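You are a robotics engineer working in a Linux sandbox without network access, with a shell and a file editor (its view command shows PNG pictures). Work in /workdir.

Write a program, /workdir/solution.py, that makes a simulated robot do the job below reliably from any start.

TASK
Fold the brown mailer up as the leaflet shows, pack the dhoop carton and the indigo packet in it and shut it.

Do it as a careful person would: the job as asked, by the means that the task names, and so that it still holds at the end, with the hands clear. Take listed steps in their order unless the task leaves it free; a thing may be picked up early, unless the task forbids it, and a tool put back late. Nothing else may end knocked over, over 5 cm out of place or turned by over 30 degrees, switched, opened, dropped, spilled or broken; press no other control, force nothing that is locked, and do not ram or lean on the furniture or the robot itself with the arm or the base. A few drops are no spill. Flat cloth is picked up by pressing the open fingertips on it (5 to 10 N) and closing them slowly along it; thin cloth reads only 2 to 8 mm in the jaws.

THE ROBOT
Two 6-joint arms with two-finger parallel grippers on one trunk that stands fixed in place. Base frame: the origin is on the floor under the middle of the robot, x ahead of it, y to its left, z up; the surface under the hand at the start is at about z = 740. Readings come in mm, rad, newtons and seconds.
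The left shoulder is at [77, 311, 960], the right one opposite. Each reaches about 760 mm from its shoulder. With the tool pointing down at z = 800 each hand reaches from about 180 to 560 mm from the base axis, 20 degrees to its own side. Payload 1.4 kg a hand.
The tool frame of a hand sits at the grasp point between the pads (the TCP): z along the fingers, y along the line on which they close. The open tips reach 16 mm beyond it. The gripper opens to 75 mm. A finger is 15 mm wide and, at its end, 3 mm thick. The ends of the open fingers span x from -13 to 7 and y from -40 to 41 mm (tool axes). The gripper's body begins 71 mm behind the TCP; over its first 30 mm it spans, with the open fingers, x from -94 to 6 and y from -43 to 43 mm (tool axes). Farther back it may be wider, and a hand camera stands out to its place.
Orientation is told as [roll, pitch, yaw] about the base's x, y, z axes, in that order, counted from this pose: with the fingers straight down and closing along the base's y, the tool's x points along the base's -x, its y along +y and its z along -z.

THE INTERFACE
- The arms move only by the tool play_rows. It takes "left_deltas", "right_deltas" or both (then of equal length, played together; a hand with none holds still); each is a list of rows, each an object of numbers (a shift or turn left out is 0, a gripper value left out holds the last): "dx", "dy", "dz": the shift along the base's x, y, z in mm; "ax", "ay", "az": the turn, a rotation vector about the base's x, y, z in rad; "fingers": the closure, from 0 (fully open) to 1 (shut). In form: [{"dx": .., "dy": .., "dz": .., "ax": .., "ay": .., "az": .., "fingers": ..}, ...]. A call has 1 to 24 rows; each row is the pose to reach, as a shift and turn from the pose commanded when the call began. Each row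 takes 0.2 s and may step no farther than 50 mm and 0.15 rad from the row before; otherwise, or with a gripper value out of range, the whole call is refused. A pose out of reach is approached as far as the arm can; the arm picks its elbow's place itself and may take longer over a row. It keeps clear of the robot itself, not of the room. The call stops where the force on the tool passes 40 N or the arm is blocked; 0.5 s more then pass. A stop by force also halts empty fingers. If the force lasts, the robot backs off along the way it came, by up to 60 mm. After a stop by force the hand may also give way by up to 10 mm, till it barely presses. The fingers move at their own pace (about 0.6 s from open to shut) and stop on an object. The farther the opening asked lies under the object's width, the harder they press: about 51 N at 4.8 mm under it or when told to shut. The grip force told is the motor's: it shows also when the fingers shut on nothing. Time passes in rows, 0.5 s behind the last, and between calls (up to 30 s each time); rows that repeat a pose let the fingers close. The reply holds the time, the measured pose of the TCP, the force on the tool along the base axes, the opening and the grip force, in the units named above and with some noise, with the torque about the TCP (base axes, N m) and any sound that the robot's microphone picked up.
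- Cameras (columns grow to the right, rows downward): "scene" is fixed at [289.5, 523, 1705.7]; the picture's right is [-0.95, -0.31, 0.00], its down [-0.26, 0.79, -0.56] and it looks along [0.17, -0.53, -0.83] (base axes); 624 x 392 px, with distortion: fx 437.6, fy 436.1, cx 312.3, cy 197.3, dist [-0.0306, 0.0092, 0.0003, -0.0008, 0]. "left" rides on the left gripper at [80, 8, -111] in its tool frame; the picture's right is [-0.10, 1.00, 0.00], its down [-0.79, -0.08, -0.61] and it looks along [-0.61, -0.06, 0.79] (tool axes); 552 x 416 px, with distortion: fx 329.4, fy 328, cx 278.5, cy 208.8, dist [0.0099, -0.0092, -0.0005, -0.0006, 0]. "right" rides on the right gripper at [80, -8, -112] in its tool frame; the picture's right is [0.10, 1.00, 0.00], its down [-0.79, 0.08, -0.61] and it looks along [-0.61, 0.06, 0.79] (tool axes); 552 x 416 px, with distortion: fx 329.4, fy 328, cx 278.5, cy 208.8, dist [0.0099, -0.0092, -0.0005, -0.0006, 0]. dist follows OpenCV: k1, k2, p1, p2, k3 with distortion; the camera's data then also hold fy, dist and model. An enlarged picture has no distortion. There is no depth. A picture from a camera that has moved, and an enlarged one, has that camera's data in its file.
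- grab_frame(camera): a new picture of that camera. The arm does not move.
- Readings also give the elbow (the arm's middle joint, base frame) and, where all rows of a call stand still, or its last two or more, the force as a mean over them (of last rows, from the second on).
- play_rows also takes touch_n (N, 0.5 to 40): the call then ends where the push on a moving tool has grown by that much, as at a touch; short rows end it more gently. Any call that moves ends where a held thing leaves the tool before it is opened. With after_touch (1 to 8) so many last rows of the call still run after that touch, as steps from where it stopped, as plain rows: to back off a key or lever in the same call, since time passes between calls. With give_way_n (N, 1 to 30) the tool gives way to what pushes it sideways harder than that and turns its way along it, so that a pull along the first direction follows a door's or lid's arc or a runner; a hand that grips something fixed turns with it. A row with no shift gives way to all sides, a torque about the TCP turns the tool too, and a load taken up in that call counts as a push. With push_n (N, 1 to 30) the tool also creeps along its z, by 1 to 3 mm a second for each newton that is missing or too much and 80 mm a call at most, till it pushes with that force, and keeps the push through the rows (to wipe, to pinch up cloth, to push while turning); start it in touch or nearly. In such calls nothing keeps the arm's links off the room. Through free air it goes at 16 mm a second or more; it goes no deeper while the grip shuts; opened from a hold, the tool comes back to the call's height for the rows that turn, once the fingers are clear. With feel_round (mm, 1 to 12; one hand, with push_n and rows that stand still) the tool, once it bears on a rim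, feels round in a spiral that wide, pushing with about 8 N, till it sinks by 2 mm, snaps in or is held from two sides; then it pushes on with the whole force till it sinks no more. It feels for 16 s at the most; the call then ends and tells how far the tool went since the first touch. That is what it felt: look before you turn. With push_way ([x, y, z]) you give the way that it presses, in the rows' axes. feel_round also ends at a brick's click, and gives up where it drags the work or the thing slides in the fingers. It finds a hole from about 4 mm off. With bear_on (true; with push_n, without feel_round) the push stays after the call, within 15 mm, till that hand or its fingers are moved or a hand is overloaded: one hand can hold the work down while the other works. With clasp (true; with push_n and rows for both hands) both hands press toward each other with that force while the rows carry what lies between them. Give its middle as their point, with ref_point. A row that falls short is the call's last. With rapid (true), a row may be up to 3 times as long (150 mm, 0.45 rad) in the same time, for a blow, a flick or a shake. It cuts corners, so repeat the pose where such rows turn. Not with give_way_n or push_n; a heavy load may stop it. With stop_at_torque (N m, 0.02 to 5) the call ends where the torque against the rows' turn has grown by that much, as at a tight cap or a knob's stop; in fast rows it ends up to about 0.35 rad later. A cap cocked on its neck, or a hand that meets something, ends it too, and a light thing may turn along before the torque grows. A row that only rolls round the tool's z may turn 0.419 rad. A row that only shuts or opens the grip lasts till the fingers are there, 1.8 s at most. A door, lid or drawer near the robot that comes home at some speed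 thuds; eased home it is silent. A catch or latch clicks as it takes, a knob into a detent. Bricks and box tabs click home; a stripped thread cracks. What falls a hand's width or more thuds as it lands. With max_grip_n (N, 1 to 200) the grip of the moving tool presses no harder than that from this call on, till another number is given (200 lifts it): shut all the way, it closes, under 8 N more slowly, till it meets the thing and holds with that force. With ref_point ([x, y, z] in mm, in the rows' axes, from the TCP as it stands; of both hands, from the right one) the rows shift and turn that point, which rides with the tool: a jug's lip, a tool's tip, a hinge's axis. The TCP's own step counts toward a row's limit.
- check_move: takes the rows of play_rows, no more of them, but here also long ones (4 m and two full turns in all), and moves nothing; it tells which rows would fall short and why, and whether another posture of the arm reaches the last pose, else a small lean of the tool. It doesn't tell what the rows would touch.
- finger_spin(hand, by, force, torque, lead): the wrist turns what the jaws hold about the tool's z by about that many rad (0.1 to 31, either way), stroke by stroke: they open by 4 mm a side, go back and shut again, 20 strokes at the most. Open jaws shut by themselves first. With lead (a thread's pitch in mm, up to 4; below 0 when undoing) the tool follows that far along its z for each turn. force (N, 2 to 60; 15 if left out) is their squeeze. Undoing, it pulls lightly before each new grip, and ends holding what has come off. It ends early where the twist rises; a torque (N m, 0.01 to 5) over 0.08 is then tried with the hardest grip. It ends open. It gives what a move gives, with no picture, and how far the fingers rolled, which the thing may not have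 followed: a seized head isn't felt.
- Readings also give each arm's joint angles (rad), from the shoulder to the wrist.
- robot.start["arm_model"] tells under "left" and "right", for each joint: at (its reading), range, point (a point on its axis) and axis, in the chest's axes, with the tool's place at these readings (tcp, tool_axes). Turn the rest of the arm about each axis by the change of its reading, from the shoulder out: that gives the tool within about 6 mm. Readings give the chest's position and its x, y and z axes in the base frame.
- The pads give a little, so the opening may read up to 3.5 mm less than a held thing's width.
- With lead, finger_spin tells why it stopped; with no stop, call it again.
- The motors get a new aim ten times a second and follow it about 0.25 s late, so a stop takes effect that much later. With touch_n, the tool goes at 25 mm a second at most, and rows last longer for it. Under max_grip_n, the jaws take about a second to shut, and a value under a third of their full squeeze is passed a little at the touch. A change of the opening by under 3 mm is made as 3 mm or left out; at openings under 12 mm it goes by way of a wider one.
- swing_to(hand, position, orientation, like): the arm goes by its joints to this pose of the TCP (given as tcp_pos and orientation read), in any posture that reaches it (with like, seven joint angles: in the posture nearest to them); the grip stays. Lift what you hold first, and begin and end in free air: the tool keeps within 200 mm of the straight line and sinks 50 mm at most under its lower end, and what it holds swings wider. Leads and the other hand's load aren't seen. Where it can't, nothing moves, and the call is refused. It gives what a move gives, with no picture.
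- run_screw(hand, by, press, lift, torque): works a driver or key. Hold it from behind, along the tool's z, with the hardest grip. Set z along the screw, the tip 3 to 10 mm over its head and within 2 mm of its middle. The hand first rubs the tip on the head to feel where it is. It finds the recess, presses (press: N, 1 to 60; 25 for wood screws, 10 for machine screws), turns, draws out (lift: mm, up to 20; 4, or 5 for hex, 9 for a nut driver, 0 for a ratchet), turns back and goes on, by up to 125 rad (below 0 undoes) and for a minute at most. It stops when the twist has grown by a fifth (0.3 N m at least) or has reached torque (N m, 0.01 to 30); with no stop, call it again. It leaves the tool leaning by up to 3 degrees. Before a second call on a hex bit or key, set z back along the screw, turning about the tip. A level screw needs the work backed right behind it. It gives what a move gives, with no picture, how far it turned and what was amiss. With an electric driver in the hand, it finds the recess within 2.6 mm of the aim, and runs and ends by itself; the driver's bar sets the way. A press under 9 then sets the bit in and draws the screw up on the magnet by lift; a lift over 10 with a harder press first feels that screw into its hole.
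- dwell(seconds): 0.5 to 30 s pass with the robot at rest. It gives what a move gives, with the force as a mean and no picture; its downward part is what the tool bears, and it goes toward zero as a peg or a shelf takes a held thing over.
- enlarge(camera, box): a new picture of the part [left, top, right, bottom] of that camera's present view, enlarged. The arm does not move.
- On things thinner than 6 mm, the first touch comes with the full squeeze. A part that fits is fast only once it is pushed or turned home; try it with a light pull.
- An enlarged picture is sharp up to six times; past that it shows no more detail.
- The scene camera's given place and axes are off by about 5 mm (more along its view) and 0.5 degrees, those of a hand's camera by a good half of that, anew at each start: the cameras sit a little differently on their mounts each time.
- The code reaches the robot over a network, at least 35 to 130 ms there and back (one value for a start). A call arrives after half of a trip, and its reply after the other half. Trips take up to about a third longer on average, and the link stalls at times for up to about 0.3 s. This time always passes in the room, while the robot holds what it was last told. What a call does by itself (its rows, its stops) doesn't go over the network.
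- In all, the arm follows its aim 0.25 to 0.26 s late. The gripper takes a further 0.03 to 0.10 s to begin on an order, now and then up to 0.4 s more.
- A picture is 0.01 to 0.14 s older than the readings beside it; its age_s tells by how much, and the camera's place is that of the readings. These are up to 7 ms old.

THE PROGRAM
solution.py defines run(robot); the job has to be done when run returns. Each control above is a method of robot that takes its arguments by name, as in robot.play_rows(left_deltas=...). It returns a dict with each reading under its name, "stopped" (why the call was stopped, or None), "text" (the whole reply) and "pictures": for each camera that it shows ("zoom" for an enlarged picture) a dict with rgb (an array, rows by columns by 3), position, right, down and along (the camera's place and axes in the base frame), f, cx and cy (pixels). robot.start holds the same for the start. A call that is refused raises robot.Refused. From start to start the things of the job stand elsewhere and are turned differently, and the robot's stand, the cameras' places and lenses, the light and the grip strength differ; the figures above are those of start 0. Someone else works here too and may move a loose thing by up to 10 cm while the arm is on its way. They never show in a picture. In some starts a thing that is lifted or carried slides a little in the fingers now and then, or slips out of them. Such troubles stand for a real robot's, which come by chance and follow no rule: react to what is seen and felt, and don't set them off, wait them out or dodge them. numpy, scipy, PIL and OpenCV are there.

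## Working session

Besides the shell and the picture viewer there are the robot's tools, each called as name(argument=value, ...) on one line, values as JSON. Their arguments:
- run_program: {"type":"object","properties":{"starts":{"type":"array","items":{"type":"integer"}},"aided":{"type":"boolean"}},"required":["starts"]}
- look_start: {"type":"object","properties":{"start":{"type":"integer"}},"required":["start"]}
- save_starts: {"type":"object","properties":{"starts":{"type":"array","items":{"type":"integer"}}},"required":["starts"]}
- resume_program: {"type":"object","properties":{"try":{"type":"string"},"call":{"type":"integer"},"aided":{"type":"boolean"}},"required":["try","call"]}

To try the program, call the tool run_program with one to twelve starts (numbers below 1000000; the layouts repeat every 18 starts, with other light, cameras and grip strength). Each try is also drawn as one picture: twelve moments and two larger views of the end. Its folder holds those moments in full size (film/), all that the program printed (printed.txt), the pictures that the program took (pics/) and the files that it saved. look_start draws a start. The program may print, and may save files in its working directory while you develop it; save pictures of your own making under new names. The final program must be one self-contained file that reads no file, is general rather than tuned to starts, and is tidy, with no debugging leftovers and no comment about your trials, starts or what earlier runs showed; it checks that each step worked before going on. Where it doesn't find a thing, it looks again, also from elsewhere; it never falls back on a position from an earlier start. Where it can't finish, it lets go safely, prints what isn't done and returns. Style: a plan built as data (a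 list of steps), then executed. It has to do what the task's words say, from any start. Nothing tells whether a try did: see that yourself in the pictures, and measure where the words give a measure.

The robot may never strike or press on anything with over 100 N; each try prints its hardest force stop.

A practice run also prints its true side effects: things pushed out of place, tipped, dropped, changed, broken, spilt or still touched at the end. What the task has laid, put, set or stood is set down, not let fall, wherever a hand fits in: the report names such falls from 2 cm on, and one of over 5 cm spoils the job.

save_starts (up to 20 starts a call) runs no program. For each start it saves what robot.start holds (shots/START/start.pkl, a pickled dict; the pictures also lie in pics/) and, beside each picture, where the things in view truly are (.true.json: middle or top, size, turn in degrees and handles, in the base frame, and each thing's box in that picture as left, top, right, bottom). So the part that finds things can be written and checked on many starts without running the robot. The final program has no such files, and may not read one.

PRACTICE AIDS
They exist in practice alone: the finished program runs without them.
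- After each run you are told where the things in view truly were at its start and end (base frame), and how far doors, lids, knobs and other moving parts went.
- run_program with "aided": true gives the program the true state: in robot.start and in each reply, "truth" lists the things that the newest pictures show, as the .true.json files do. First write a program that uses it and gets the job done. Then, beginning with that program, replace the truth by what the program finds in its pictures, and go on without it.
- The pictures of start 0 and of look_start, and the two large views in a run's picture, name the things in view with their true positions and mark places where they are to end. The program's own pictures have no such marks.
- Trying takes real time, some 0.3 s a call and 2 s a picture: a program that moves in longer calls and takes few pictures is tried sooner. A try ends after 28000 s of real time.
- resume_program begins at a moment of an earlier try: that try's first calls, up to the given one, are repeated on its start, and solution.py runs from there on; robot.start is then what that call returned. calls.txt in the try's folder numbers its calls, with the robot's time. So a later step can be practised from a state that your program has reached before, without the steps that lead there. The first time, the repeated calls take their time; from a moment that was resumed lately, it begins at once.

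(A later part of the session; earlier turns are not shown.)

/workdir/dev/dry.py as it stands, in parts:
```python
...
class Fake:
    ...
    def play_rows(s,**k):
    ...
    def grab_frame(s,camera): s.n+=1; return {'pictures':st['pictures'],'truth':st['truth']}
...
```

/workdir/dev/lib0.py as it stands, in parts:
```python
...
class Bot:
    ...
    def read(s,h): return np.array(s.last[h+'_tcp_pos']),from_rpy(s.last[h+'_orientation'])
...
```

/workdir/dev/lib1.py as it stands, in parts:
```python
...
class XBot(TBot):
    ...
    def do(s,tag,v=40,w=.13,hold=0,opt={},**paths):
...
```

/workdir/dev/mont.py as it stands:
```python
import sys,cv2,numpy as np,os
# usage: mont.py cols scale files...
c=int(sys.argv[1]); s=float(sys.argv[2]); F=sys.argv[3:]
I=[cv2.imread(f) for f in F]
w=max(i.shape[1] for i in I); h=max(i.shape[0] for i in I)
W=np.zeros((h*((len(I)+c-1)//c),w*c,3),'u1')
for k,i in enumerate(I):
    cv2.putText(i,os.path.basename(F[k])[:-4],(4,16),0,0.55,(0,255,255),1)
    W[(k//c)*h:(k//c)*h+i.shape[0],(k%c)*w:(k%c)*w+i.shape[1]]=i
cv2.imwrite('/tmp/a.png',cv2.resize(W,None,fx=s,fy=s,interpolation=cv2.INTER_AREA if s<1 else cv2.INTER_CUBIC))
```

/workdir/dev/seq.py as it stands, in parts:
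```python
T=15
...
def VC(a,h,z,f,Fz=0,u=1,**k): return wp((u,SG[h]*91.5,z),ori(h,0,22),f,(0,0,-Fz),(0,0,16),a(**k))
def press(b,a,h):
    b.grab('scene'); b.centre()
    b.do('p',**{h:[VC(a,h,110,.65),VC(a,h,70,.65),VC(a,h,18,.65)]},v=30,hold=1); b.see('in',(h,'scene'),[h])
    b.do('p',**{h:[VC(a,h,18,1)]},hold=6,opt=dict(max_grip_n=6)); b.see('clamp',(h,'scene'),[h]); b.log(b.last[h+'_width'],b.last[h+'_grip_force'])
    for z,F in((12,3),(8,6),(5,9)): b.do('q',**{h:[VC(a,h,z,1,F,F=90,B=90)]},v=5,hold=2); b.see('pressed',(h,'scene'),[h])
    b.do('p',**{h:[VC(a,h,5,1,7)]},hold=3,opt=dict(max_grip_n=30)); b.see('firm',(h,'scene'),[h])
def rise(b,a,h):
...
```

```bash
cd /workdir && cat dev/lib0.py dev/lib1.py dev/box.py
```

```text
import numpy as np, cv2, pickle, time
from scipy.spatial.transform import Rotation as Rot
R0=np.diag([-1.,1.,-1.])
def rv(v): return Rot.from_rotvec(v).as_matrix()
def logR(R): return Rot.from_matrix(R).as_rotvec()
def from_rpy(o): return Rot.from_euler('xyz',o).as_matrix()@R0
def to_rpy(R): return Rot.from_matrix(R@R0).as_euler('xyz')
def Rz(d): return rv([0,0,np.radians(d)])
def Ry(d): return rv([0,np.radians(d),0])
def Rx(d): return rv([np.radians(d),0,0])
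A=lambda *a:np.array(a,float)
class Kin:
    def __init__(s,m,chest):
        idx=[0,1,3,4,5,6]; s.idx=idx
        s.at=np.array(m['at'])[idx]; s.rng=np.array(m['range'])[idx]
        s.pt=np.array(m['point'])[idx]+chest; s.ax=np.array(m['axis'])[idx]; s.ax/=np.linalg.norm(s.ax,axis=1)[:,None]
        s.tcp=np.array(m['tcp'])+chest; s.R=Rot.from_matrix(np.array(m['tool_axes']).T).as_matrix()
    def chain(s,q):
        R=np.eye(3); t=np.zeros(3); P=[];X=[];F=[]
        for i in range(6):
            P.append(R@s.pt[i]+t); X.append(R@s.ax[i])
            Ri=cv2.Rodrigues(s.ax[i]*(q[i]-s.at[i]))[0]
            t=R@(s.pt[i]-Ri@s.pt[i])+t; R=R@Ri; F.append((R,t))
        return R@s.tcp+t,R@s.R,np.array(P),np.array(X),F
    def fk(s,q): return s.chain(q)[:2]
    def jac(s,q):
        p,R,P,X,_=s.chain(q)
        return p,R,np.vstack([np.cross(X,p-P).T,X.T])
    def ik(s,p,R,q=None,n=60):
        q=np.array(s.at if q is None else q,float); W=np.array([1,1,1,200,200,200.])
        for _ in range(n):
            pp,RR,J=s.jac(q); e=np.r_[p-pp,cv2.Rodrigues(R@RR.T)[0].ravel()]*W
            if np.abs(e).max()<0.02: break
            J=J*W[:,None]; d=np.linalg.solve(J.T@J+25*np.eye(6),J.T@e); d*=min(1,0.4/np.abs(d).max())
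            q=np.clip(q+d,s.rng[:,0],s.rng[:,1])
        return q,float(np.linalg.norm(e))
def project(c,P):
    d=np.asarray(P,float)-c['position']; z=d@c['along']; x=d@c['right']/z; y=d@c['down']/z
    if 'dist' in c:
        k1,k2,p1,p2,k3=c['dist']; r=x*x+y*y; g=1+r*(k1+r*(k2+r*k3))
        x,y=x*g+2*p1*x*y+p2*(r+2*x*x),y*g+p1*(r+2*y*y)+2*p2*x*y
    return np.stack([x*c['f']+c['cx'],y*c.get('fy',c['f'])+c['cy']],-1),z
class Bot:
    def __init__(s,robot,state=None):
        s.r=robot; s.last=robot.start; s.lines=[]; s.n=0
        s.cmd={h:s.read(h) for h in ('left','right')}
        s.truth={}
        s.note(robot.start)
        if 'arm_model' in robot.start:
            s.kin={h:Kin(robot.start['arm_model'][h],np.array(robot.start['chest position'])) for h in s.cmd}
    def note(s,r):
        if 'left_tcp_pos' in r: s.last=r
        for t in r.get('truth',[]): s.truth[t['name'].replace('brown mailer ','')]=t
        return r
    def log(s,*a):
        t=' '.join(str(np.round(x,1).tolist()) if isinstance(x,(np.ndarray,float,np.floating)) else str(x) for x in a)
        open('log.txt','a').write(t+'\n')
    def read(s,h): return np.array(s.last[h+'_tcp_pos']),from_rpy(s.last[h+'_orientation'])
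    def q(s,h): return np.array(s.last[h+'_joint angles'])[[0,1,3,4,5,6]]
    def force(s,h): return np.array(s.last.get(h+'_mean force',s.last[h+'_ft_force']))
    def go(s,v=40,w=0.13,hold=0,opt={},**paths):
        """paths: hand=[(p,R[,fingers]),...], all of equal length"""
        H=list(paths); rows={h:[] for h in H}; cur={h:s.cmd[h] for h in H}
        for k in range(len(paths[H[0]])):
            n=1
            for h in H:
                p,R=paths[h][k][:2]
                n=max(n,int(np.ceil(np.linalg.norm(p-cur[h][0])/v)),int(np.ceil(np.linalg.norm(logR(R@cur[h][1].T))/w)))
            for h in H:
                p,R=paths[h][k][:2]; f=paths[h][k][2] if len(paths[h][k])>2 else None
                d=logR(R@cur[h][1].T)
                for i in range(1,n+1): rows[h].append((cur[h][0]+(p-cur[h][0])*i/n,rv(d*i/n)@cur[h][1],f))
                cur[h]=(p,R)
        for h in H: rows[h]+=[rows[h][-1]]*hold
        for a in range(0,len(rows[H[0]]),24):
            kw={}
            for h in H:
                L=[]
                for p,R,f in rows[h][a:a+24]:
                    d=p-s.cmd[h][0]; e=logR(R@s.cmd[h][1].T)
                    r=dict(zip(('dx','dy','dz','ax','ay','az'),map(float,np.r_[d,e])))
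                    if f is not None: r['fingers']=float(f)
                    L.append(r)
                kw[h+'_deltas']=L
            r=s.note(s.r.play_rows(**kw,**opt)); s.n+=1
            if r['stopped']:
                s.log('STOP',r['stopped'])
                for h in s.cmd: s.cmd[h]=s.read(h)
                if 'left the tool' in r['stopped']:
                    k=a+int(r['stopped'].split()[3])
                    return s.go(v=v,w=w,opt=opt,**{h:rows[h][k-1:] for h in H})
                raise RuntimeError(r['stopped'])
            for h in H: s.cmd[h]=rows[h][a:a+24][-1][:2]
            extra=[l for l in r['text'].split('\n') if not l.startswith(('clock','left_','right_','chest','left joints','right joints','stops so far'))]
            if extra: s.log('  >>',' | '.join(extra)[:300])
            for h in H:
                if h+' hand out of reach' in r['text']: raise RuntimeError('out of reach')
        return r
    def grab(s,c):
        r=s.note(s.r.grab_frame(camera=c)); return r['pictures'][c]
    def zoom(s,c,box):
        r=s.note(s.r.enlarge(camera=c,box=[float(b) for b in box])); return r['pictures']['zoom']
    def zoom_at(s,P,half,name=None):
        c=s.r.start['pictures']['scene'] if not hasattr(s,'scene') else s.scene
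        (x,y),z=project(c,P); w=half*c['f']/z
        p=s.zoom('scene',[max(0,x-w*1.3),max(0,y-w*.8),min(623,x+w*1.3),min(391,y+w*.8)])
        if name: cv2.imwrite(name+'.png',p['rgb'][...,::-1])
        return p
OFF={5:{'left':[0.03,-0.16,0.16,0.9,0.99,0.94],'right':[1.44,-0.85,0.63,-2.02,1.9,-1.57]},
     7:{'left':[-1.05,0.41,0.38,0.7,-2.,-0.06],'right':[0.36,-0.69,1.21,-2.17,-0.26,-0.43]}}
class TBot(Bot):
    """true-pose control of the finger tip in the mailer's frame"""
    def setup(s,start,o,yaw):
        s.off={h:np.radians(OFF[start][h]) for h in s.cmd}; s.o=A(*o,740); s.M=Rz(yaw+90); s.qq={h:s.q(h) for h in s.cmd}
    ref={'left':A(0,0,16),'right':A(0,0,16)}
    KJ=A(70,80,80,11,9,5)
    def conv(s,h,p,R,F=None):
        R=s.M@R; P=s.o+s.M@np.array(p,float)-R@s.ref[h]
        q,e=s.kin[h].ik(P,R,s.qq[h]); s.qq[h]=q
        if e>1: s.log('IK',h,e,np.array(p,float),np.degrees(q))
        if F is not None:
            F=s.M@np.array(F,float); J=s.kin[h].jac(q)[2]
            q=q+J.T@np.r_[F,np.cross(R@s.ref[h],F)]/1000/s.KJ
        return s.kin[h].fk(q-s.off[h])
    def mv(s,v=40,w=.13,hold=0,opt={},**paths):
        return s.go(v=v,w=w,hold=hold,opt=opt,**{h:[s.conv(h,*x[:2],*x[3:4])+tuple(x[2:3]) for x in P] for h,P in paths.items()})
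    def tip(s,h):
        q,_=s.kin[h].ik(*s.read(h),s.q(h)); p,R=s.kin[h].fk(q+s.off[h]); return s.M.T@(p+R@s.ref[h]-s.o)
    def ori(s,h):
        q,_=s.kin[h].ik(*s.read(h),s.q(h)); return s.M.T@s.kin[h].fk(q+s.off[h])[1]
    def recentre(s,c='left'):
        s.grab(c); m=s.truth['brown mailer']; s.o=A(*m['centre'][:2],740); s.M=Rz(m['yaw']+90)
    def W(s,*p): return s.o+s.M@A(*p)
    def st(s,tag,*names):
        m=s.truth['brown mailer']
        s.log(tag,'t',s.last['clock'],*[x for h in s.cmd for x in(h[0],s.tip(h),s.M.T@s.force(h))],'| box',s.M.T@(np.array(m['centre'])-s.o),m['yaw'],m['tilt'],{n:s.truth[n]['now'] for n in names if n in s.truth})
def tool(z,x):
    z=np.array(z,float); z/=np.linalg.norm(z); x=np.array(x,float); x=x-z*(x@z); x/=np.linalg.norm(x)
    return np.array([x,np.cross(z,x),z]).T

def spat(d,el,xs):
    """tool pointing along the level direction d, el degrees below level; x toward side xs"""
    e=np.radians(el); return tool((d[0]*np.cos(e),d[1]*np.cos(e),-np.sin(e)),xs)
def lowtip(R,w): return A(0,-np.sign(R[2,1])*(w/2+1),16)
SG={'left':1,'right':-1}
SHORT={'front wall':'F','back wall':'B','lid':'L','tuck flap':'T'}
for _n in SG:
    for _k,_s in(('front ear','fe'),('back ear','be'),('lid wing','w'),('outer wall','o'),('wall top','t'),('inner wall','i')): SHORT[_n+' '+_k]=_n[0]+_s
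def ori(h,lean=0,fwd=0,yaw=0,spin=0):
    """left-hand convention, mirrored for the right: spin about the tool, lean to its own side, fingers tilted forward, yaw"""
    s=SG[h]; return Rz(s*yaw)@Ry(-fwd)@Rx(-s*lean)@Rz(s*spin)@R0
def wp(p,R,f=None,F=None,ref=(0,0,16),ang=None): return dict(p=np.array(p,float),R=R,f=f,F=F,ref=np.array(ref,float),ang=ang)
class XBot(TBot):
    def __init__(s,robot,start,o,yaw,ang={}):
        s.r=robot; s.dry=type(robot).__name__=='Fake'; s.last=robot.start; s.n=0; s.truth={}; s.ang=dict(ang)
        m=pickle.loads(ARM[start]); s.kin={h:Kin(m[h],A(0,0,960.2)) for h in SG}
        if 'left_tcp_pos' not in s.last: s.last=robot.dwell(seconds=.5)
        s.cmd={h:s.read(h) for h in SG}; s.setup(start,o,yaw); s.ref=dict(s.ref)
    def do(s,tag,v=40,w=.13,hold=0,opt={},**paths):
        out={h:[] for h in paths}
        for k in range(len(list(paths.values())[0])):
            W={}; a0=dict(s.ang)
            for h,P in paths.items():
                x=P[k]; s.ref[h]=x['ref']; out[h].append(s.conv(h,x['p'],x['R'],x['F'])+(x['f'],)); s.ang.update({n:v for n,v in (x['ang'] or {}).items() if a0.get(n) is not v})
                W[h]=(x['p']-x['R']@x['ref'],x['R'],x['f'])
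            if s.dry: s.r.way(s,'%s%d'%(tag,k),W,s.ang)
        return s.go(v=v,w=w,hold=hold,opt=opt,**out)
    def see(s,t,cams=('left',),hands=SG):
        s.truth={k:v for k,v in s.truth.items() if k=='brown mailer'}
        for c in cams: s.grab(c)
        m=s.truth['brown mailer']; T={k.strip('{}'):v for k,v in s.truth.items()}
        s.log(t,*[x for h in hands for x in(h[0],s.tip(h).round().astype(int),'e',(s.M.T@(s.read(h)[0]-s.cmd[h][0])).round().astype(int),'F',(s.M.T@s.force(h)).round().astype(int),'w%.0f'%s.last[h+'_width'])],'box',s.M.T@(np.array(m['centre'])-s.o),m['yaw'],m['tilt'],' '.join('%s=%.0f'%(SHORT[n],T[n]['now']) for n in SHORT if n in T and abs(T[n]['now'])>.7))
    def centre(s):
        if s.dry: return
        m=s.truth['brown mailer']; s.o=A(*m['centre'][:2],740); s.M=Rz(m['yaw']+90)
def side_clasp(b,th,N=9,u=0,v=8):
    def P(h,v,z,a,Fv=0,Fz=0,ang=None): return wp((u,v*SG[h],z),ori(h,a),0,(0,-Fv*SG[h],Fz),(0,38*SG[h],16),ang)
    v0,L=161,65.5; e=v0+L
    b.do('ca',**{h:[P(h,e+14,100,15),P(h,e+14,8,15)] for h in SG})
    b.do('cb',**{h:[P(h,e+12,0,15,0,-4),P(h,e,0,15,2,-4),P(h,e,0,15,N,-4)] for h in SG},hold=1,v=8); b.see('clasped')
    def Q(h,d):
        t=np.radians(d); g=np.radians(d-min(d/2,20))
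        return P(h,v0+L*np.cos(t),L*np.sin(t),15+d*.2,N*np.cos(g),-N*np.sin(g),{h+' wall top':d/2,h+' inner wall':d/2})
    b.do('cc',**{h:[Q(h,d) for d in np.linspace(0,th,8)[1:]] for h in SG},hold=1,v=v*2); b.see('up')
    t=np.radians(th)
    b.do('cd',**{h:[P(h,v0+L*np.cos(t),L*np.sin(t),25),P(h,e+15,L*np.sin(t)+5,25,ang={h+' wall top':th/2-22,h+' inner wall':th/2-22}),P(h,e+30,120,25)] for h in SG},v=20); b.see('off',('left','right'))
def chain(b,h): return {n:b.truth[k]['now'] for n in(h+' outer wall',h+' wall top',h+' inner wall') for k in(n,'{%s}'%n) if k in b.truth}
def G(h,f,ph=0,tilt=0,F=None,u=0,th=75,r=30,dz=0,du=0):
    t=np.radians(th); p=A(u,SG[h]*(165+r*np.cos(t)),1.5+r*np.sin(t)); R=ori(h,90-th)@Ry(-tilt)
    c=A(-56.4*np.sign(ph),0,1.5); T=Ry(-ph)
    return wp(c+T@(p-c)+A(du,0,dz),T@R,f,F)
def both(fn): return {h:fn(h) for h in SG}
LONG={v:k for k,v in SHORT.items()}
def ang_(b,**k):
    a=dict(b.ang); a.update({LONG.get(n,n):x for n,x in k.items()}); return a
def FG(a,panel,u,v,d,xs,f,F=None,back=0,roll=0,ref=(0,0,0),lift=0):
    """face grip: tool z along d, tool x toward xs, both in the flat blank's axes; roll about tool x"""
    R,t=frames(a)[LONG.get(panel,panel)]; T=R@tool((*d,0),(*xs,0))@Rx(roll)
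    return wp(R@A(u,v,1.5+lift)+t-back*T[:,2],T,f,F,ref,a)
def sc(d): return np.sin(np.radians(d)),np.cos(np.radians(d))
def IW(a,h,f,tilt=0,F=None,back=0,r=30,u=0,roll=0):
    s,c=sc(tilt); return FG(a,h+' inner wall',u,SG[h]*(165.1+r),(s,-c*SG[h]),(-1,0),f,F,back,roll)
class Count:
    def __init__(s,r,n): s.r=r; s.calls=n; s.start=r.start
    def __getattr__(s,k):
        f=getattr(s.r,k)
        if k=='way': return f
        def g(*a,**kw): s.calls+=1; return f(*a,**kw)
        return g
def drive(robot,phases,stop=None):
    dry=type(robot).__name__=='Fake'; r=Count(robot,STATE['calls'] if STATE else 0)
    if dry and STATE: robot.place(STATE['cmd'])
    b=XBot(r,START,*{5:((393,37),-84),7:((373,-28),-92)}[START]); b.dry=dry; marks={}; on_=not STATE
    if STATE:
        for k in('cmd','o','M','ang','qq','ref'): setattr(b,k,STATE[k])
    for f in phases:
        n=f.__name__; on_=on_ or n==STATE['name']
        if not on_: continue
        marks[n]=pickle.loads(pickle.dumps(dict(name=n,calls=r.calls,**{k:getattr(b,k) for k in('cmd','o','M','ang','qq','ref')}))); pickle.dump(marks,open('state.pkl','wb'))
        if n==stop: return
        b.log('==',n)
        if dry: print('==',n)
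        f(b,lambda **k:ang_(b,**k))
def end(b,a): pass
def keep(b,h,w):
    """remember waypoint w as a hold in the floor's frame, the blank being measured now"""
    b.grab('scene'); o,M=b.o,b.M; b.centre(); du=A(w['ang'].get('du',0),0,0)*b.dry
    b.ang['hold'+h]=(b.M.T@(o+M@w['p']-b.o)-du,b.M.T@M@w['R']); b.ang['du']=0
    if b.dry: b.o=b.o+b.M@du
def HD(a,h,f=1,F=None,back=0):
    R,t=frames(a)['floor']; p,T=a['hold'+h]; T=R@T
    return wp(R@p+t-back*T[:,2],T,f,F,(0,0,0),a)
def at(w,P):
    """the same pose, with the force acting at the point P"""
    tcp=w['p']-w['R']@w['ref']; return dict(w,p=np.array(P,float),ref=w['R'].T@(P-tcp))
def _m(half): return half+[(u,-v) for u,v in half[::-1] if v]
PANELS={'floor':(None,None,None,_m([(-56.4,93.3),(56.4,93.3)])),
 'front wall':('floor',(-56.4,0),(-1,0),_m([(-111,0),(-113,6),(-117,9.5),(-121.4,10.5),(-121.4,90),(-56.4,90)])),
 'back wall':('floor',(56.4,0),(1,0),_m([(56.4,90),(121.5,90)])),
 'lid':('back wall',(121.5,0),(1,0),_m([(121.5,82.2),(230.8,82.2)])),
 'tuck flap':('lid',(230.8,0),(1,0),_m([(230.8,77),(266,77),(274.5,75.3),(281.5,70.6),(286.3,63.5),(288,55)]))}
for _n,_s in(('left',1),('right',-1)):
    for _k,_p,_v,_P in(('front ear','front wall',90,[(-119.4,90),(-117.5,117),(-103.5,141.5),(-63,141.5),(-59.3,137.5),(-59.3,90)]),
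        ('back ear','back wall',90,[(119.4,90),(117.5,117),(103.5,141.5),(63,141.5),(59.3,137.5),(59.3,90)]),
        ('lid wing','lid',82.2,[(123.5,82.2),(125,91),(129,101),(135.5,110),(144,118.5),(155,127.5),(169.5,137.5),(203.5,137.5),(222.8,82.2)]),
        ('outer wall','floor',93.3,[(-57.5,93.3),(-57.5,158.4),(57.5,158.4),(57.5,93.3)]),
        ('wall top',_n+' outer wall',158.4,[(-53.3,158.4),(-53.1,165.1),(53.1,165.1),(53.3,158.4)]),
        ('inner wall',_n+' wall top',165.1,[(-53.1,165.1),(-50.5,226.5),(50.5,226.5),(53.1,165.1)])):
        PANELS[_n+' '+_k]=(_p,(0,_s*_v),(0,_s),[(u,_s*v) for u,v in _P])
def frames(ang):
    R=cv2.Rodrigues(A(0,np.radians(ang.get('pitch',0.)),0))[0]; c=A(56.4*np.sign(ang.get('pitch',1.)),0,1.5)
    F={'floor':(R,c-R@c+A(ang.get('du',0),ang.get('dv',0),ang.get('dz',0)))}
    for n,(par,h,d,_) in PANELS.items():
        if par:
            R=cv2.Rodrigues(A(d[1],-d[0],0)*np.radians(ang.get(n,0.)))[0]; h=A(*h,1.5); Rp,tp=F[par]
            F[n]=(Rp@R,Rp@(h-R@h)+tp)
    return F
def on(ang,n,u,v,z=0.):
    R,t=frames(ang)[n]; return R@A(u,v,z)+t
```

resume_program(try="runs/034_start5", call=118, aided=true)

```text
start 5: the program ran to its end; ended at 287 s after 60 calls; force stops 0; side effects: order box right front ear is still touched; order box right back ear is still touched; picture: runs/043_start5/film.png
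truly, at the start (base frame, mm): brown mailer middle [393.0, 37.0, 741.0], turned -84.0 degrees; dhoop carton middle [391.0, 367.0, 749.0], turned 173.0 degrees; brown mailer inside top [397.0, 37.0, 743.0], turned -84.0 degrees; indigo packet middle [427.0, -303.0, 751.0], turned -109.0 degrees; brown mailer left wall top middle [376.0, 198.0, 741.0], turned to 0.0 degrees (shut 90.0, open 0.0); brown mailer left inner wall middle [373.0, 233.0, 741.0], turned to 0.0 degrees (shut 90.0, open 0.0); brown mailer left outer wall middle [380.0, 162.0, 741.0], turned to -0.0 degrees (shut 90.0, open 0.0); brown mailer left front ear middle [294.0, 142.0, 741.0], turned to -0.0 degrees (shut 90.0, open 0.0); brown mailer right front ear middle [317.0, -86.0, 741.0], turned to -0.0 degrees (shut 90.0, open 0.0); brown mailer left back ear middle [468.0, 160.0, 741.0], turned to 0.0 degrees (shut 90.0, open 0.0); brown mailer front wall middle [304.0, 28.0, 741.0], turned to 0.0 degrees (shut 90.0, open 0.0); brown mailer right outer wall middle [406.0, -88.0, 741.0], turned to -0.0 degrees (shut 90.0, open 0.0); brown mailer right wall top middle [409.0, -124.0, 741.0], turned to 0.0 degrees (shut 90.0, open 0.0); brown mailer right inner wall middle [413.0, -159.0, 741.0], turned to 0.0 degrees (shut 90.0, open 0.0); brown mailer back wall middle [481.0, 46.0, 741.0], turned to -0.0 degrees (shut 90.0, open 0.0); brown mailer left lid wing middle [558.0, 161.0, 741.0], turned to 0.0 degrees (shut 90.0, open 0.0)
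truly, at the end (base frame, mm): brown mailer middle [389.0, 1.0, 741.0], turned -88.0 degrees; dhoop carton middle [391.0, 367.0, 749.0], turned 173.0 degrees; indigo packet middle [427.0, -303.0, 751.0], turned -109.0 degrees; brown mailer right front ear middle [361.0, -90.0, 772.0], turned to 89.2 degrees (shut 90.0, open 0.0); brown mailer right outer wall middle [392.0, -125.0, 742.0], turned to 0.3 degrees (shut 90.0, open 0.0); brown mailer right back ear middle [427.0, -88.0, 775.0], turned to 89.1 degrees (shut 90.0, open 0.0); brown mailer right wall top middle [394.0, -161.0, 742.0], turned to 1.2 degrees (shut 90.0, open 0.0); brown mailer right inner wall middle [395.0, -190.0, 761.0], turned to 35.3 degrees (shut 90.0, open 0.0); brown mailer front wall middle [333.0, -1.0, 774.0], turned to 91.4 degrees (shut 90.0, open 0.0); brown mailer back wall middle [449.0, 3.0, 774.0], turned to 83.0 degrees (shut 90.0, open 0.0); brown mailer right lid wing middle [497.0, -102.0, 844.0], turned to -0.4 degrees (shut 90.0, open 0.0); brown mailer left inner wall middle [385.0, 108.0, 816.0], turned to 65.1 degrees (shut 90.0, open 0.0); brown mailer left wall top middle [384.0, 135.0, 796.0], turned to 31.7 degrees (shut 90.0, open 0.0); brown mailer lid middle [493.0, 4.0, 844.0], turned to -40.0 degrees (shut 90.0, open 0.0); brown mailer left lid wing middle [490.0, 110.0, 843.0], turned to -1.4 degrees (shut 90.0, open 0.0); brown mailer left outer wall middle [385.0, 114.0, 767.0], turned to 51.5 degrees (shut 90.0, open 0.0)
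truly, parts that move: brown mailer left wall top turns from 90 (shut) to 0 (open) degrees: 0 at the start, 0 to 58.9 on the way, 31.7 at the end; brown mailer left inner wall turns from 90 (shut) to 0 (open) degrees: 0 at the start, 0 to 120.7 on the way, 65.1 at the end; brown mailer left outer wall turns from 90 (shut) to 0 (open) degrees: -0 at the start, -0.6 to 90.5 on the way, 51.5 at the end; brown mailer left front ear turns from 90 (shut) to 0 (open) degrees: -0 at the start, -0 to 90.2 on the way, 89.5 at the end; brown mailer right front ear turns from 90 (shut) to 0 (open) degrees: -0 at the start, -0 to 89.5 on the way, 89.2 at the end; brown mailer left back ear turns from 90 (shut) to 0 (open) degrees: 0 at the start, 0 to 90.8 on the way, 90 at the end; brown mailer front wall turns from 90 (shut) to 0 (open) degrees: 0 at the start, 0 to 92.4 on the way, 91.4 at the end; brown mailer right outer wall turns from 90 (shut) to 0 (open) degrees: -0 at the start, -0 to 0.6 on the way, 0.3 at the end
```

```bash
cd /workdir && ./lg; ls runs/043_start5/pics | tr '\n' ' '
```

```text
/workdir/runs/043_start5
== pressR
in r [2, -91, 20] e [1, 1, 2] F [0, -1, 1] w26 box [0.0, 0.0, 2.0] -88.0 0 F=83 B=80 lfe=86 lbe=86 lt=2 li=47 rfe=86 rbe=87 rt=1 ri=35
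clamp r [1, -90, 19] e [0, 1, 1] F [-1, 0, 0] w2 box [-0.0, -1.0, 2.0] -88.0 0 F=83 B=79 lfe=86 lbe=86 lt=3 li=47 rfe=88 rbe=87 rt=1 ri=35
2.5 9.1
pressed r [2, -90, 16] e [9, 6, 11] F [1, 1, 4] w2 box [1.0, -1.0, 2.0] -88.0 0 F=86 B=79 lfe=86 lbe=86 lt=3 li=46 rfe=88 rbe=88 rt=1 ri=35
pressed r [2, -90, 13] e [18, 10, 19] F [-3, -1, 8] w3 box [1.0, -1.0, 1.0] -88.0 0 F=88 B=81 lfe=86 lbe=86 lt=3 li=46 rfe=88 rbe=88 rt=1 ri=35
pressed r [1, -90, 7] e [27, 15, 22] F [1, 1, 7] w3 box [-0.0, -1.0, 2.0] -88.0 0 F=92 B=83 lfe=86 lbe=86 lt=3 li=46 rfe=88 rbe=88 rt=1 ri=35
firm r [1, -89, 7] e [21, 12, 18] F [-2, -2, 7] w2 box [-0.0, -1.0, 2.0] -88.0 0 F=92 B=83 lfe=86 lbe=86 lt=3 li=46 rfe=88 rbe=88 rt=1 ri=35
== riseL
outer l [-2, 92, 116] e [-2, 22, 12] F [-2, 5, 3] w2 box [-0.0, -1.0, 2.0] -88.0 0 F=92 B=83 L=-40 lfe=89 lbe=87 lw=-1 lo=79 lt=1 li=28 rfe=88 rbe=88 rt=1 ri=35
rel l [-5, 162, 143] e [0, -1, -5] F [-1, -1, -1] w52 box [-0.0, -1.0, 2.0] -88.0 0 F=92 B=83 lbe=86 lw=-1 lo=40 lt=1 li=34 rfe=88 rbe=88 rt=1 ri=35
== rollL
o90 l [-12, 91, 82] e [-3, 3, -2] F [-2, 1, 0] w52 box [0.0, 0.0, 2.0] -88.0 0 F=92 B=83 lfe=90 lbe=89 lw=-1 lo=89 lt=2 li=34 rfe=89 rbe=88 rt=1 ri=35
(12, 60, 10) l [-13, 85, 77] e [7, 2, 14] F [-1, 6, 7] w52 box [0.0, 0.0, 1.0] -88.0 0 F=92 B=83 lfe=90 lbe=91 lw=-1 lo=90 lt=14 li=53 rfe=88 rbe=88 rt=1 ri=35
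(20, 60, 10) l [-12, 83, 74] e [14, -4, 22] F [-1, 5, 10] w52 box [0.0, 0.0, 1.0] -88.0 0 F=92 B=83 lfe=90 lbe=91 lw=-1 lo=90 lt=32 li=56 rfe=88 rbe=88 rt=1 ri=35
(40, 55, 10) l [-13, 81, 71] e [17, -9, 29] F [-1, 5, 12] w52 box [0.0, 0.0, 1.0] -88.0 0 F=92 B=83 lfe=90 lbe=91 lw=-1 lo=90 lt=43 li=54 rfe=88 rbe=88 rt=1 ri=35
(65, 50, 10) l [-12, 81, 71] e [17, -14, 36] F [-1, 5, 15] w52 box [0.0, 0.0, 1.0] -88.0 0 F=92 B=83 lfe=90 lbe=90 lw=-1 lo=90 lt=46 li=51 rfe=89 rbe=88 rt=1 ri=35
(85, 45, 10) l [-12, 81, 69] e [18, -20, 42] F [-2, 5, 18] w52 box [0.0, 0.0, 1.0] -88.0 0 F=92 B=83 lfe=90 lbe=90 lw=-1 lo=90 lt=53 li=44 rfe=89 rbe=89 rt=1 ri=35
r30 l [-11, 57, 71] e [1, -2, 6] F [-2, 1, 3] w49 box [0.0, 0.0, 1.0] -88.0 0 F=92 B=83 lfe=90 lbe=90 lw=-1 lo=90 lt=46 li=52 rfe=89 rbe=89 rt=1 ri=35
(65, 55, 34) l [-8, 58, 61] e [4, -4, 14] F [-2, 2, 6] w40 box [0.0, 0.0, 1.0] -88.0 0 F=92 B=83 lfe=90 lbe=90 lw=-1 lo=90 lt=48 li=65 rfe=89 rbe=89 rt=1 ri=35
(80, 60, 38) l [-6, 63, 46] e [6, -3, 13] F [-1, 2, 4] w30 box [1.0, -0.0, 1.0] -88.0 0 F=91 B=83 lfe=90 lbe=90 lo=90 lt=57 li=86 rfe=89 rbe=89 rt=1 ri=35
(88, 70, 42) l [-6, 70, 31] e [6, -4, 8] F [0, 0, 3] w24 box [1.0, -0.0, 1.0] -88.0 0 F=91 B=83 lfe=90 lbe=89 lo=89 lt=57 li=103 rfe=90 rbe=89 rt=1 ri=35
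(90, 83, 44) l [-5, 77, 26] e [6, -6, 8] F [0, -1, 2] w17 box [1.0, -0.0, 1.0] -88.0 0 F=91 B=83 lfe=90 lbe=90 lw=-1 lo=90 lt=57 li=113 rfe=90 rbe=89 rt=1 ri=35
shut l [-6, 89, 22] e [5, -4, 7] F [-1, 1, 4] w8 box [1.0, -0.0, 1.0] -88.0 0 F=91 B=83 lfe=90 lw=-1 lo=90 lt=59 li=121 rfe=90 rbe=89 rt=1 ri=35
[] ['stopped', 'text', 'clock', 'left_tcp_pos', 'left_orientation', 'left_ft_force', 'left_mean force', 'left_wrist_torque', 'left_width', 'left_grip_force', 'left_joint angles', 'left_elbow', 'right_tcp_pos', 'right_orientation', 'right_ft_force', 'right_mean force', 'right_wrist_torque', 'right_width', 'right_grip_force', 'right_joint angles', 'right_elbow', "left joints allow a turn about the tool's z of", 'chest position', 'chest axes', 'truth', 'pictures']
open l [-5, 87, 24] e [2, -3, 4] F [0, 0, 0] w42 box [1.0, -0.0, 1.0] -88.0 0 F=91 B=83 lfe=90 lw=-1 lo=89 lt=50 li=108 rfe=89 rbe=89 rt=1 ri=35
away l [-5, 199, 171] e [3, -1, 1] F [-1, 0, 0] w42 box [1.0, -0.0, 1.0] -88.0 0 F=91 B=83 L=-40 lw=-1 lo=52 lt=32 li=65 rfe=89 rbe=89 rt=1 ri=35
== end
178 287.1 s grab_frame
147_scene.json 147_scene.png 148_scene.json 148_scene.png 150_right.json 150_right.png 151_scene.json 151_scene.png 153_right.json 153_right.png 154_scene.json 154_scene.png 156_right.json 156_right.png 157_scene.json 157_scene.png 159_right.json 159_right.png 160_scene.json 160_scene.png 162_right.json 162_right.png 163_scene.json 163_scene.png 165_right.json 165_right.png 166_scene.json 166_scene.png 167_scene.json 167_scene.png 169_scene.json 169_scene.png 174_scene.json 174_scene.png 175_scene.json 175_scene.png 178_scene.json 178_scene.png 180_scene.json 180_scene.png 182_scene.json 182_scene.png 184_scene.json 184_scene.png 186_scene.json 186_scene.png 188_scene.json 188_scene.png 190_scene.json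 190_scene.png 192_scene.json 192_scene.png 194_scene.json 194_scene.png 196_scene.json 196_scene.png 198_scene.json 198_scene.png 200_left.json 200_left.png 201_scene.json 201_scene.png 203_left.json 203_left.png 204_scene.json 204_scene.png 206_left.json 206_left.png 207_scene.json 207_scene.png 
```

View /workdir/runs/043_start5/film.png

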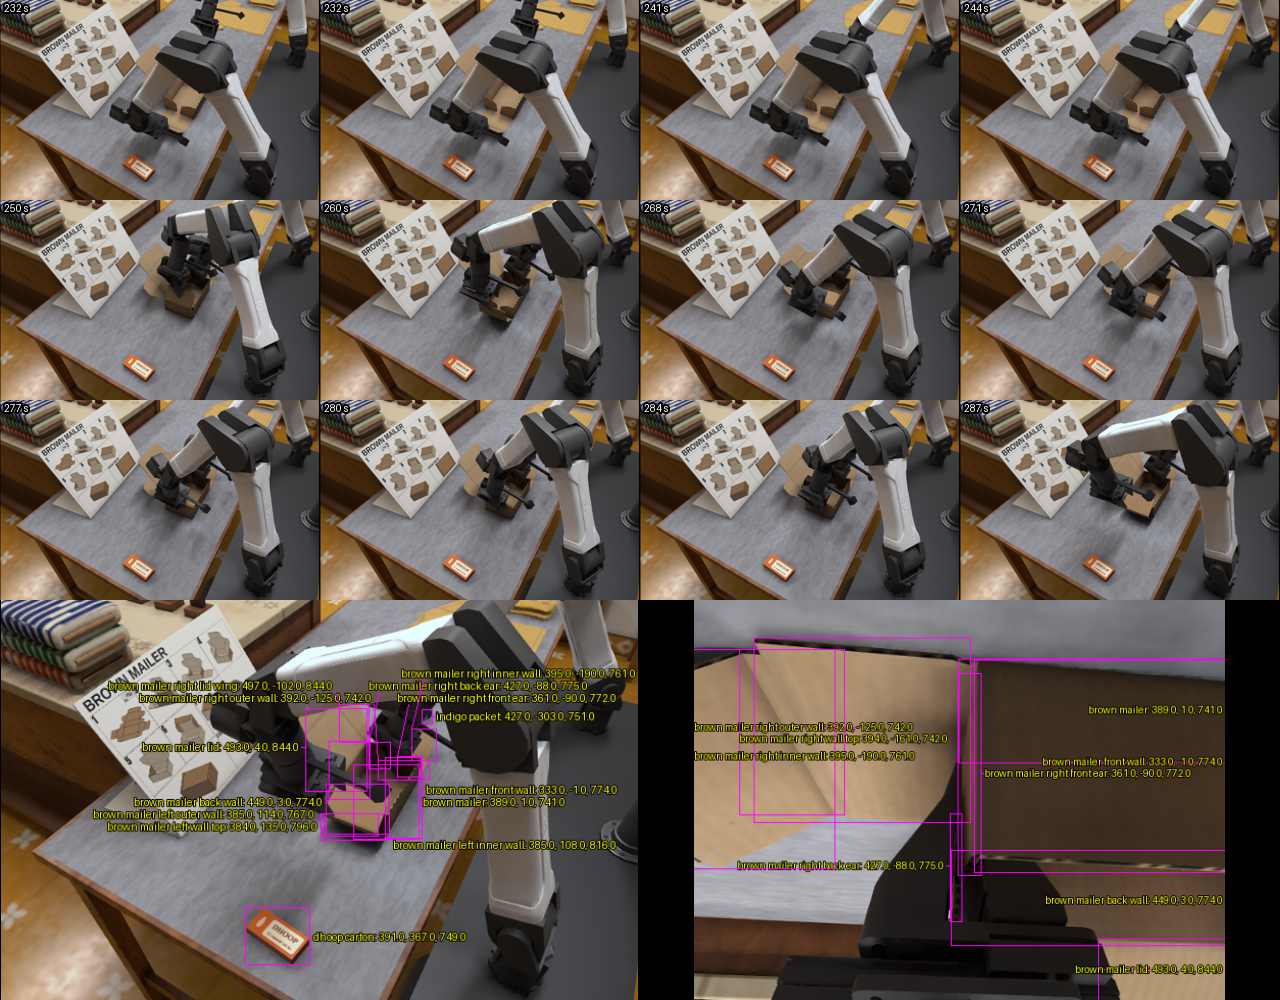

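```bash
cd /workdir
python3 - <<'E'
import re
s=open('dev/seq.py').read()
s=s.replace("[VC(a,h,110,.65),VC(a,h,70,.65),VC(a,h,18,.65)]","[VC(a,h,110,.65,u=5),VC(a,h,70,.65,u=5),VC(a,h,18,.65,u=5)]").replace("[VC(a,h,18,1)]","[VC(a,h,18,1,u=5)]")
s=s.replace("for z,F in((12,3),(8,6),(5,9)): b.do('q',**{h:[VC(a,h,z,1,F,F=90,B=90)]}","for z,F,u in((13,3,1),(10,5,-3),(8,6,-6)): b.do('q',**{h:[VC(a,h,z,1,F,u,F=90,B=90)]}").replace("[VC(a,h,5,1,7)]","[VC(a,h,9,1,4,-5)]")
open('dev/seq.py','w').write(s)
E
./mk seq runs/034:pressR
```

```text
== pressR
== riseL
== rollL
  a3 l fing-/left inner wall 1
  c0 l fing-/left inner wall 3
  c0 l fing-/left inner wall -1, fing-/left wall top -1
  e0 l fing+/left wall top -1, fing-/left inner wall 1
== end
calls 60resume runs/034_start5 118
```

resume_program(try="runs/034_start5", call=118, aided=true)

```text
start 5: the program ran to its end; ended at 287 s after 60 calls; force stops 0; side effects: order box right front ear is still touched; order box right back ear is still touched; picture: runs/044_start5/film.png
truly, at the start (base frame, mm): brown mailer middle [393.0, 37.0, 741.0], turned -84.0 degrees; dhoop carton middle [391.0, 367.0, 749.0], turned 173.0 degrees; brown mailer inside top [397.0, 37.0, 743.0], turned -84.0 degrees; indigo packet middle [427.0, -303.0, 751.0], turned -109.0 degrees; brown mailer left wall top middle [376.0, 198.0, 741.0], turned to 0.0 degrees (shut 90.0, open 0.0); brown mailer left inner wall middle [373.0, 233.0, 741.0], turned to 0.0 degrees (shut 90.0, open 0.0); brown mailer left outer wall middle [380.0, 162.0, 741.0], turned to -0.0 degrees (shut 90.0, open 0.0); brown mailer left front ear middle [294.0, 142.0, 741.0], turned to -0.0 degrees (shut 90.0, open 0.0); brown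 mailer right front ear middle [317.0, -86.0, 741.0], turned to -0.0 degrees (shut 90.0, open 0.0); brown mailer left back ear middle [468.0, 160.0, 741.0], turned to 0.0 degrees (shut 90.0, open 0.0); brown mailer front wall middle [304.0, 28.0, 741.0], turned to 0.0 degrees (shut 90.0, open 0.0); brown mailer right outer wall middle [406.0, -88.0, 741.0], turned to -0.0 degrees (shut 90.0, open 0.0); brown mailer right wall top middle [409.0, -124.0, 741.0], turned to 0.0 degrees (shut 90.0, open 0.0); brown mailer right inner wall middle [413.0, -159.0, 741.0], turned to 0.0 degrees (shut 90.0, open 0.0); brown mailer back wall middle [481.0, 46.0, 741.0], turned to -0.0 degrees (shut 90.0, open 0.0); brown mailer left lid wing middle [558.0, 161.0, 741.0], turned to 0.0 degrees (shut 90.0, open 0.0)
truly, at the end (base frame, mm): brown mailer middle [388.0, -2.0, 741.0], turned -89.0 degrees; dhoop carton middle [391.0, 367.0, 749.0], turned 173.0 degrees; indigo packet middle [427.0, -303.0, 751.0], turned -109.0 degrees; brown mailer right front ear middle [357.0, -92.0, 774.0], turned to 89.9 degrees (shut 90.0, open 0.0); brown mailer right back ear middle [426.0, -91.0, 775.0], turned to 89.8 degrees (shut 90.0, open 0.0); brown mailer right outer wall middle [391.0, -128.0, 742.0], turned to 0.5 degrees (shut 90.0, open 0.0); brown mailer right wall top middle [392.0, -164.0, 742.0], turned to 1.2 degrees (shut 90.0, open 0.0); brown mailer right inner wall middle [393.0, -192.0, 762.0], turned to 35.3 degrees (shut 90.0, open 0.0); brown mailer front wall middle [330.0, -3.0, 774.0], turned to 87.0 degrees (shut 90.0, open 0.0); brown mailer back wall middle [449.0, 0.0, 774.0], turned to 83.0 degrees (shut 90.0, open 0.0); brown mailer right lid wing middle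 [496.0, -105.0, 844.0], turned to -0.4 degrees (shut 90.0, open 0.0); brown mailer left inner wall middle [386.0, 106.0, 817.0], turned to 47.3 degrees (shut 90.0, open 0.0); brown mailer left wall top middle [385.0, 132.0, 795.0], turned to 47.4 degrees (shut 90.0, open 0.0); brown mailer lid middle [493.0, 1.0, 844.0], turned to -40.0 degrees (shut 90.0, open 0.0); brown mailer left lid wing middle [491.0, 107.0, 843.0], turned to -1.4 degrees (shut 90.0, open 0.0); brown mailer left outer wall middle [386.0, 112.0, 767.0], turned to 50.5 degrees (shut 90.0, open 0.0)
truly, parts that move: brown mailer left wall top turns from 90 (shut) to 0 (open) degrees: 0 at the start, 0 to 83.6 on the way, 47.4 at the end; brown mailer left inner wall turns from 90 (shut) to 0 (open) degrees: 0 at the start, 0 to 89.2 on the way, 47.3 at the end; brown mailer left outer wall turns from 90 (shut) to 0 (open) degrees: -0 at the start, -0.3 to 90.6 on the way, 50.5 at the end; brown mailer left front ear turns from 90 (shut) to 0 (open) degrees: -0 at the start, -0 to 94.3 on the way, 89.3 at the end; brown mailer right front ear turns from 90 (shut) to 0 (open) degrees: -0 at the start, -0 to 90 on the way, 89.9 at the end; brown mailer left back ear turns from 90 (shut) to 0 (open) degrees: 0 at the start, 0 to 91.8 on the way, 89.4 at the end; brown mailer front wall turns from 90 (shut) to 0 (open) degrees: 0 at the start, 0 to 87.4 on the way, 87 at the end; brown mailer right outer wall turns from 90 (shut) to 0 (open) degrees: -0 at the start, -0 to 0.6 on the way, 0.5 at the end
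```

```bash
cd /workdir && ./lg
```

```text
/workdir/runs/044_start5
== pressR
in r [5, -91, 19] e [0, 0, 1] F [-5, -5, 2] w26 box [0.0, 0.0, 2.0] -88.0 0 F=83 B=80 lfe=86 lbe=86 lt=2 li=47 rfe=86 rbe=87 rt=1 ri=35
clamp r [5, -92, 18] e [0, -1, 0] F [0, 0, 0] w3 box [1.0, -0.0, 2.0] -88.0 0 F=83 B=79 lfe=86 lbe=86 lt=3 li=47 rfe=84 rbe=84 rt=1 ri=35
2.7 9.5
pressed r [4, -92, 17] e [12, 4, 11] F [3, 1, 3] w3 box [1.0, -0.0, 2.0] -88.0 0 F=84 B=80 lfe=86 lbe=86 lt=3 li=47 rfe=84 rbe=84 rt=1 ri=35
pressed r [4, -92, 16] e [21, 7, 17] F [2, -1, 6] w3 box [1.0, -0.0, 2.0] -88.0 0 F=85 B=81 lfe=86 lbe=86 lt=3 li=47 rfe=83 rbe=83 rt=1 ri=35
pressed r [3, -93, 13] e [26, 8, 18] F [3, 1, 5] w3 box [1.0, -0.0, 2.0] -88.0 0 F=87 B=83 lfe=86 lbe=86 lt=3 li=47 rfe=83 rbe=82 rt=1 ri=35
firm r [3, -92, 13] e [19, 5, 13] F [0, -2, 4] w2 box [0.0, 0.0, 2.0] -88.0 0 F=87 B=83 lfe=86 lbe=86 lt=3 li=47 rfe=83 rbe=83 rt=1 ri=35
== riseL
outer l [-2, 90, 115] e [-2, 19, 12] F [-3, 2, 5] w2 box [-0.1, -2.0, 2.0] -88.0 0 F=87 B=83 lfe=88 lbe=87 lw=-1 lo=79 lt=1 li=28 rfe=86 rbe=85 rt=1 ri=35
rel l [-4, 163, 144] e [0, 0, -4] F [5, -3, -1] w53 box [-0.1, -2.0, 2.0] -88.0 0 F=87 B=83 lfe=87 lw=-1 lo=39 lt=1 li=34 rfe=86 rbe=86 rt=1 ri=35
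== rollL
o90 l [-13, 92, 81] e [-3, 3, -3] F [-1, 3, 0] w53 box [0.0, 0.0, 2.0] -88.0 0 F=87 B=83 lfe=90 lbe=89 lw=-1 lo=89 lt=1 li=34 rfe=87 rbe=87 rt=1 ri=35
(12, 60, 10) l [-12, 85, 77] e [7, 2, 13] F [-2, 5, 8] w53 box [-0.1, -2.0, 1.0] -88.0 0 F=87 B=83 lfe=92 lbe=91 lw=-1 lo=90 lt=14 li=49 rfe=88 rbe=88 rt=1 ri=35
(20, 60, 10) l [-12, 84, 75] e [14, -3, 24] F [0, 7, 10] w53 box [-0.1, -2.0, 1.0] -88.0 0 F=87 B=83 lfe=94 lbe=92 lw=-1 lo=91 lt=20 li=52 rfe=88 rbe=88 rt=1 ri=35
(40, 55, 10) l [-13, 76, 67] e [17, -14, 24] F [0, 1, 7] w53 box [-0.1, -2.0, 1.0] -88.0 0 F=87 B=83 lfe=90 lbe=90 lw=-1 lo=90 lt=63 li=53 rfe=88 rbe=88 rt=1 ri=35
(65, 50, 10) l [-13, 78, 58] e [16, -17, 23] F [2, -1, 6] w53 box [-0.1, -2.0, 1.0] -88.0 0 F=87 B=83 lfe=89 lbe=89 lw=-1 lo=88 lt=77 li=65 rfe=88 rbe=88 rt=1 ri=35
(85, 45, 10) l [-13, 77, 53] e [17, -23, 26] F [0, -2, 7] w53 box [-0.1, -2.0, 1.0] -88.0 0 F=87 B=83 lfe=89 lbe=89 lw=-1 lo=88 lt=82 li=65 rfe=88 rbe=88 rt=1 ri=35
r30 l [-12, 59, 68] e [0, 0, 3] F [-3, 3, 2] w50 box [-0.0, -1.0, 1.0] -88.0 0 F=87 B=83 lfe=88 lbe=87 lw=-1 lo=79 lt=63 li=47 rfe=88 rbe=88 rt=1 ri=35
(65, 55, 34) l [-9, 59, 52] e [3, -4, 6] F [4, -1, 0] w40 box [-0.0, -1.0, 1.0] -88.0 0 F=87 B=83 lfe=89 lbe=89 lw=-1 lo=86 lt=71 li=57 rfe=88 rbe=88 rt=1 ri=35
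(80, 60, 38) l [-8, 62, 40] e [5, -4, 7] F [-4, 2, 0] w31 box [-0.1, -2.0, 2.0] -89.0 0 F=87 B=83 lfe=89 lbe=89 lo=88 lt=83 li=66 rfe=89 rbe=89 rt=1 ri=35
(88, 70, 42) l [-6, 68, 32] e [6, -6, 9] F [0, 1, 3] w25 box [-0.1, -3.0, 1.0] -89.0 0 F=87 B=83 lfe=89 lbe=89 lw=-1 lo=89 lt=84 li=75 rfe=90 rbe=90 rt=1 ri=35
(90, 83, 44) l [-6, 74, 29] e [6, -9, 10] F [-2, 2, 4] w18 box [-0.1, -3.0, 1.0] -89.0 0 F=87 B=83 lfe=89 lbe=89 lw=-1 lo=89 lt=83 li=84 rfe=90 rbe=90 rt=1 ri=35
shut l [-6, 83, 28] e [5, -9, 13] F [-3, 4, 6] w16 box [-0.1, -3.0, 1.0] -89.0 0 F=87 B=83 lfe=89 lw=-1 lo=89 lt=80 li=89 rfe=90 rbe=90 rt=1 ri=35
[] ['stopped', 'text', 'clock', 'left_tcp_pos', 'left_orientation', 'left_ft_force', 'left_mean force', 'left_wrist_torque', 'left_width', 'left_grip_force', 'left_joint angles', 'left_elbow', 'right_tcp_pos', 'right_orientation', 'right_ft_force', 'right_mean force', 'right_wrist_torque', 'right_width', 'right_grip_force', 'right_joint angles', 'right_elbow', "left joints allow a turn about the tool's z of", 'chest position', 'chest axes', 'truth', 'pictures']
open l [-6, 83, 26] e [2, -6, 6] F [0, 1, 1] w41 box [-0.1, -3.0, 1.0] -89.0 0 F=87 B=83 lfe=89 lw=-1 lo=88 lt=77 li=78 rfe=90 rbe=90 rt=1 ri=35
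away l [-6, 199, 171] e [2, -1, 1] F [-1, -1, -1] w41 box [-0.1, -3.0, 1.0] -89.0 0 F=87 B=83 L=-40 lw=-1 lo=50 lt=47 li=47 rfe=90 rbe=90 rt=1 ri=35
== end
178 286.9 s grab_frame
```

```bash
cd /workdir && ls runs/044_start5/pics/*left.png; python3 dev/mont.py 2 1.0 $(ls runs/044_start5/pics/*left.png | head -2); tail -22 runs/044_start5/calls.txt | cut -c1-150
```

```text
runs/044_start5/pics/200_left.png
runs/044_start5/pics/203_left.png
runs/044_start5/pics/206_left.png
157 269.7 s grab_frame
158 270.9 s play_rows
159 271.0 s grab_frame
160 274.2 s play_rows
161 274.3 s grab_frame
162 275.7 s play_rows
163 275.8 s grab_frame
164 277.5 s play_rows
165 277.6 s grab_frame
166 279.3 s play_rows
167 279.4 s grab_frame
168 280.4 s play_rows
169 280.5 s grab_frame
170 282.1 s play_rows
171 282.2 s grab_frame
172 282.3 s grab_frame
173 283.7 s play_rows
174 283.8 s grab_frame
175 283.9 s grab_frame
176 286.7 s play_rows
177 286.8 s grab_frame
178 286.9 s grab_frame
```

View /tmp/a.png

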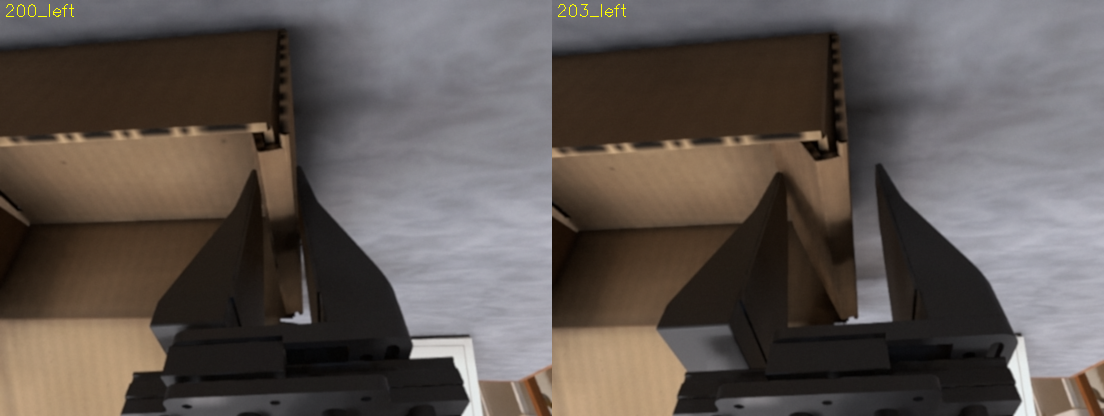

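```bash
cd /workdir && cat > solution.py <<'E'
import numpy as np
def run(robot):
    def st(tag,r):
        g=robot.grab_frame(camera='scene'); T={t['name'].replace('brown mailer ','').strip('{}'):t for t in g['truth']}
        ex=[l for l in r['text'].split('\n') if not l.startswith(('clock','left_','right_','chest','left joints','right joints','stops so far'))]
        open('log.txt','a').write('%s w=%.1f g=%.1f p=%s F=%s %s %s\n'%(tag,r['left_width'],r['left_grip_force'],r['left_tcp_pos'],r['left_ft_force'],{k:T[k]['now'] for k in T if k.startswith('left') and 'wall' in k},ex))
    st('wait',robot.play_rows(left_deltas=[dict(fingers=1)]*6))
    st('40',robot.play_rows(left_deltas=[dict(fingers=1)]*6,max_grip_n=40))
    st('200',robot.play_rows(left_deltas=[dict(fingers=1)]*6,max_grip_n=200))
    for k in range(4):
        st('up',robot.play_rows(left_deltas=[dict(dz=3),dict(dz=6)]+[dict(dz=6)]*3))
    for k in range(5):
        st('down',robot.play_rows(left_deltas=[dict(dz=-6),dict(dz=-12)]+[dict(dz=-12)]*3))
    st('open',robot.play_rows(left_deltas=[dict(dz=30,fingers=.5)]*6))
E
```

```text
(no output)
```

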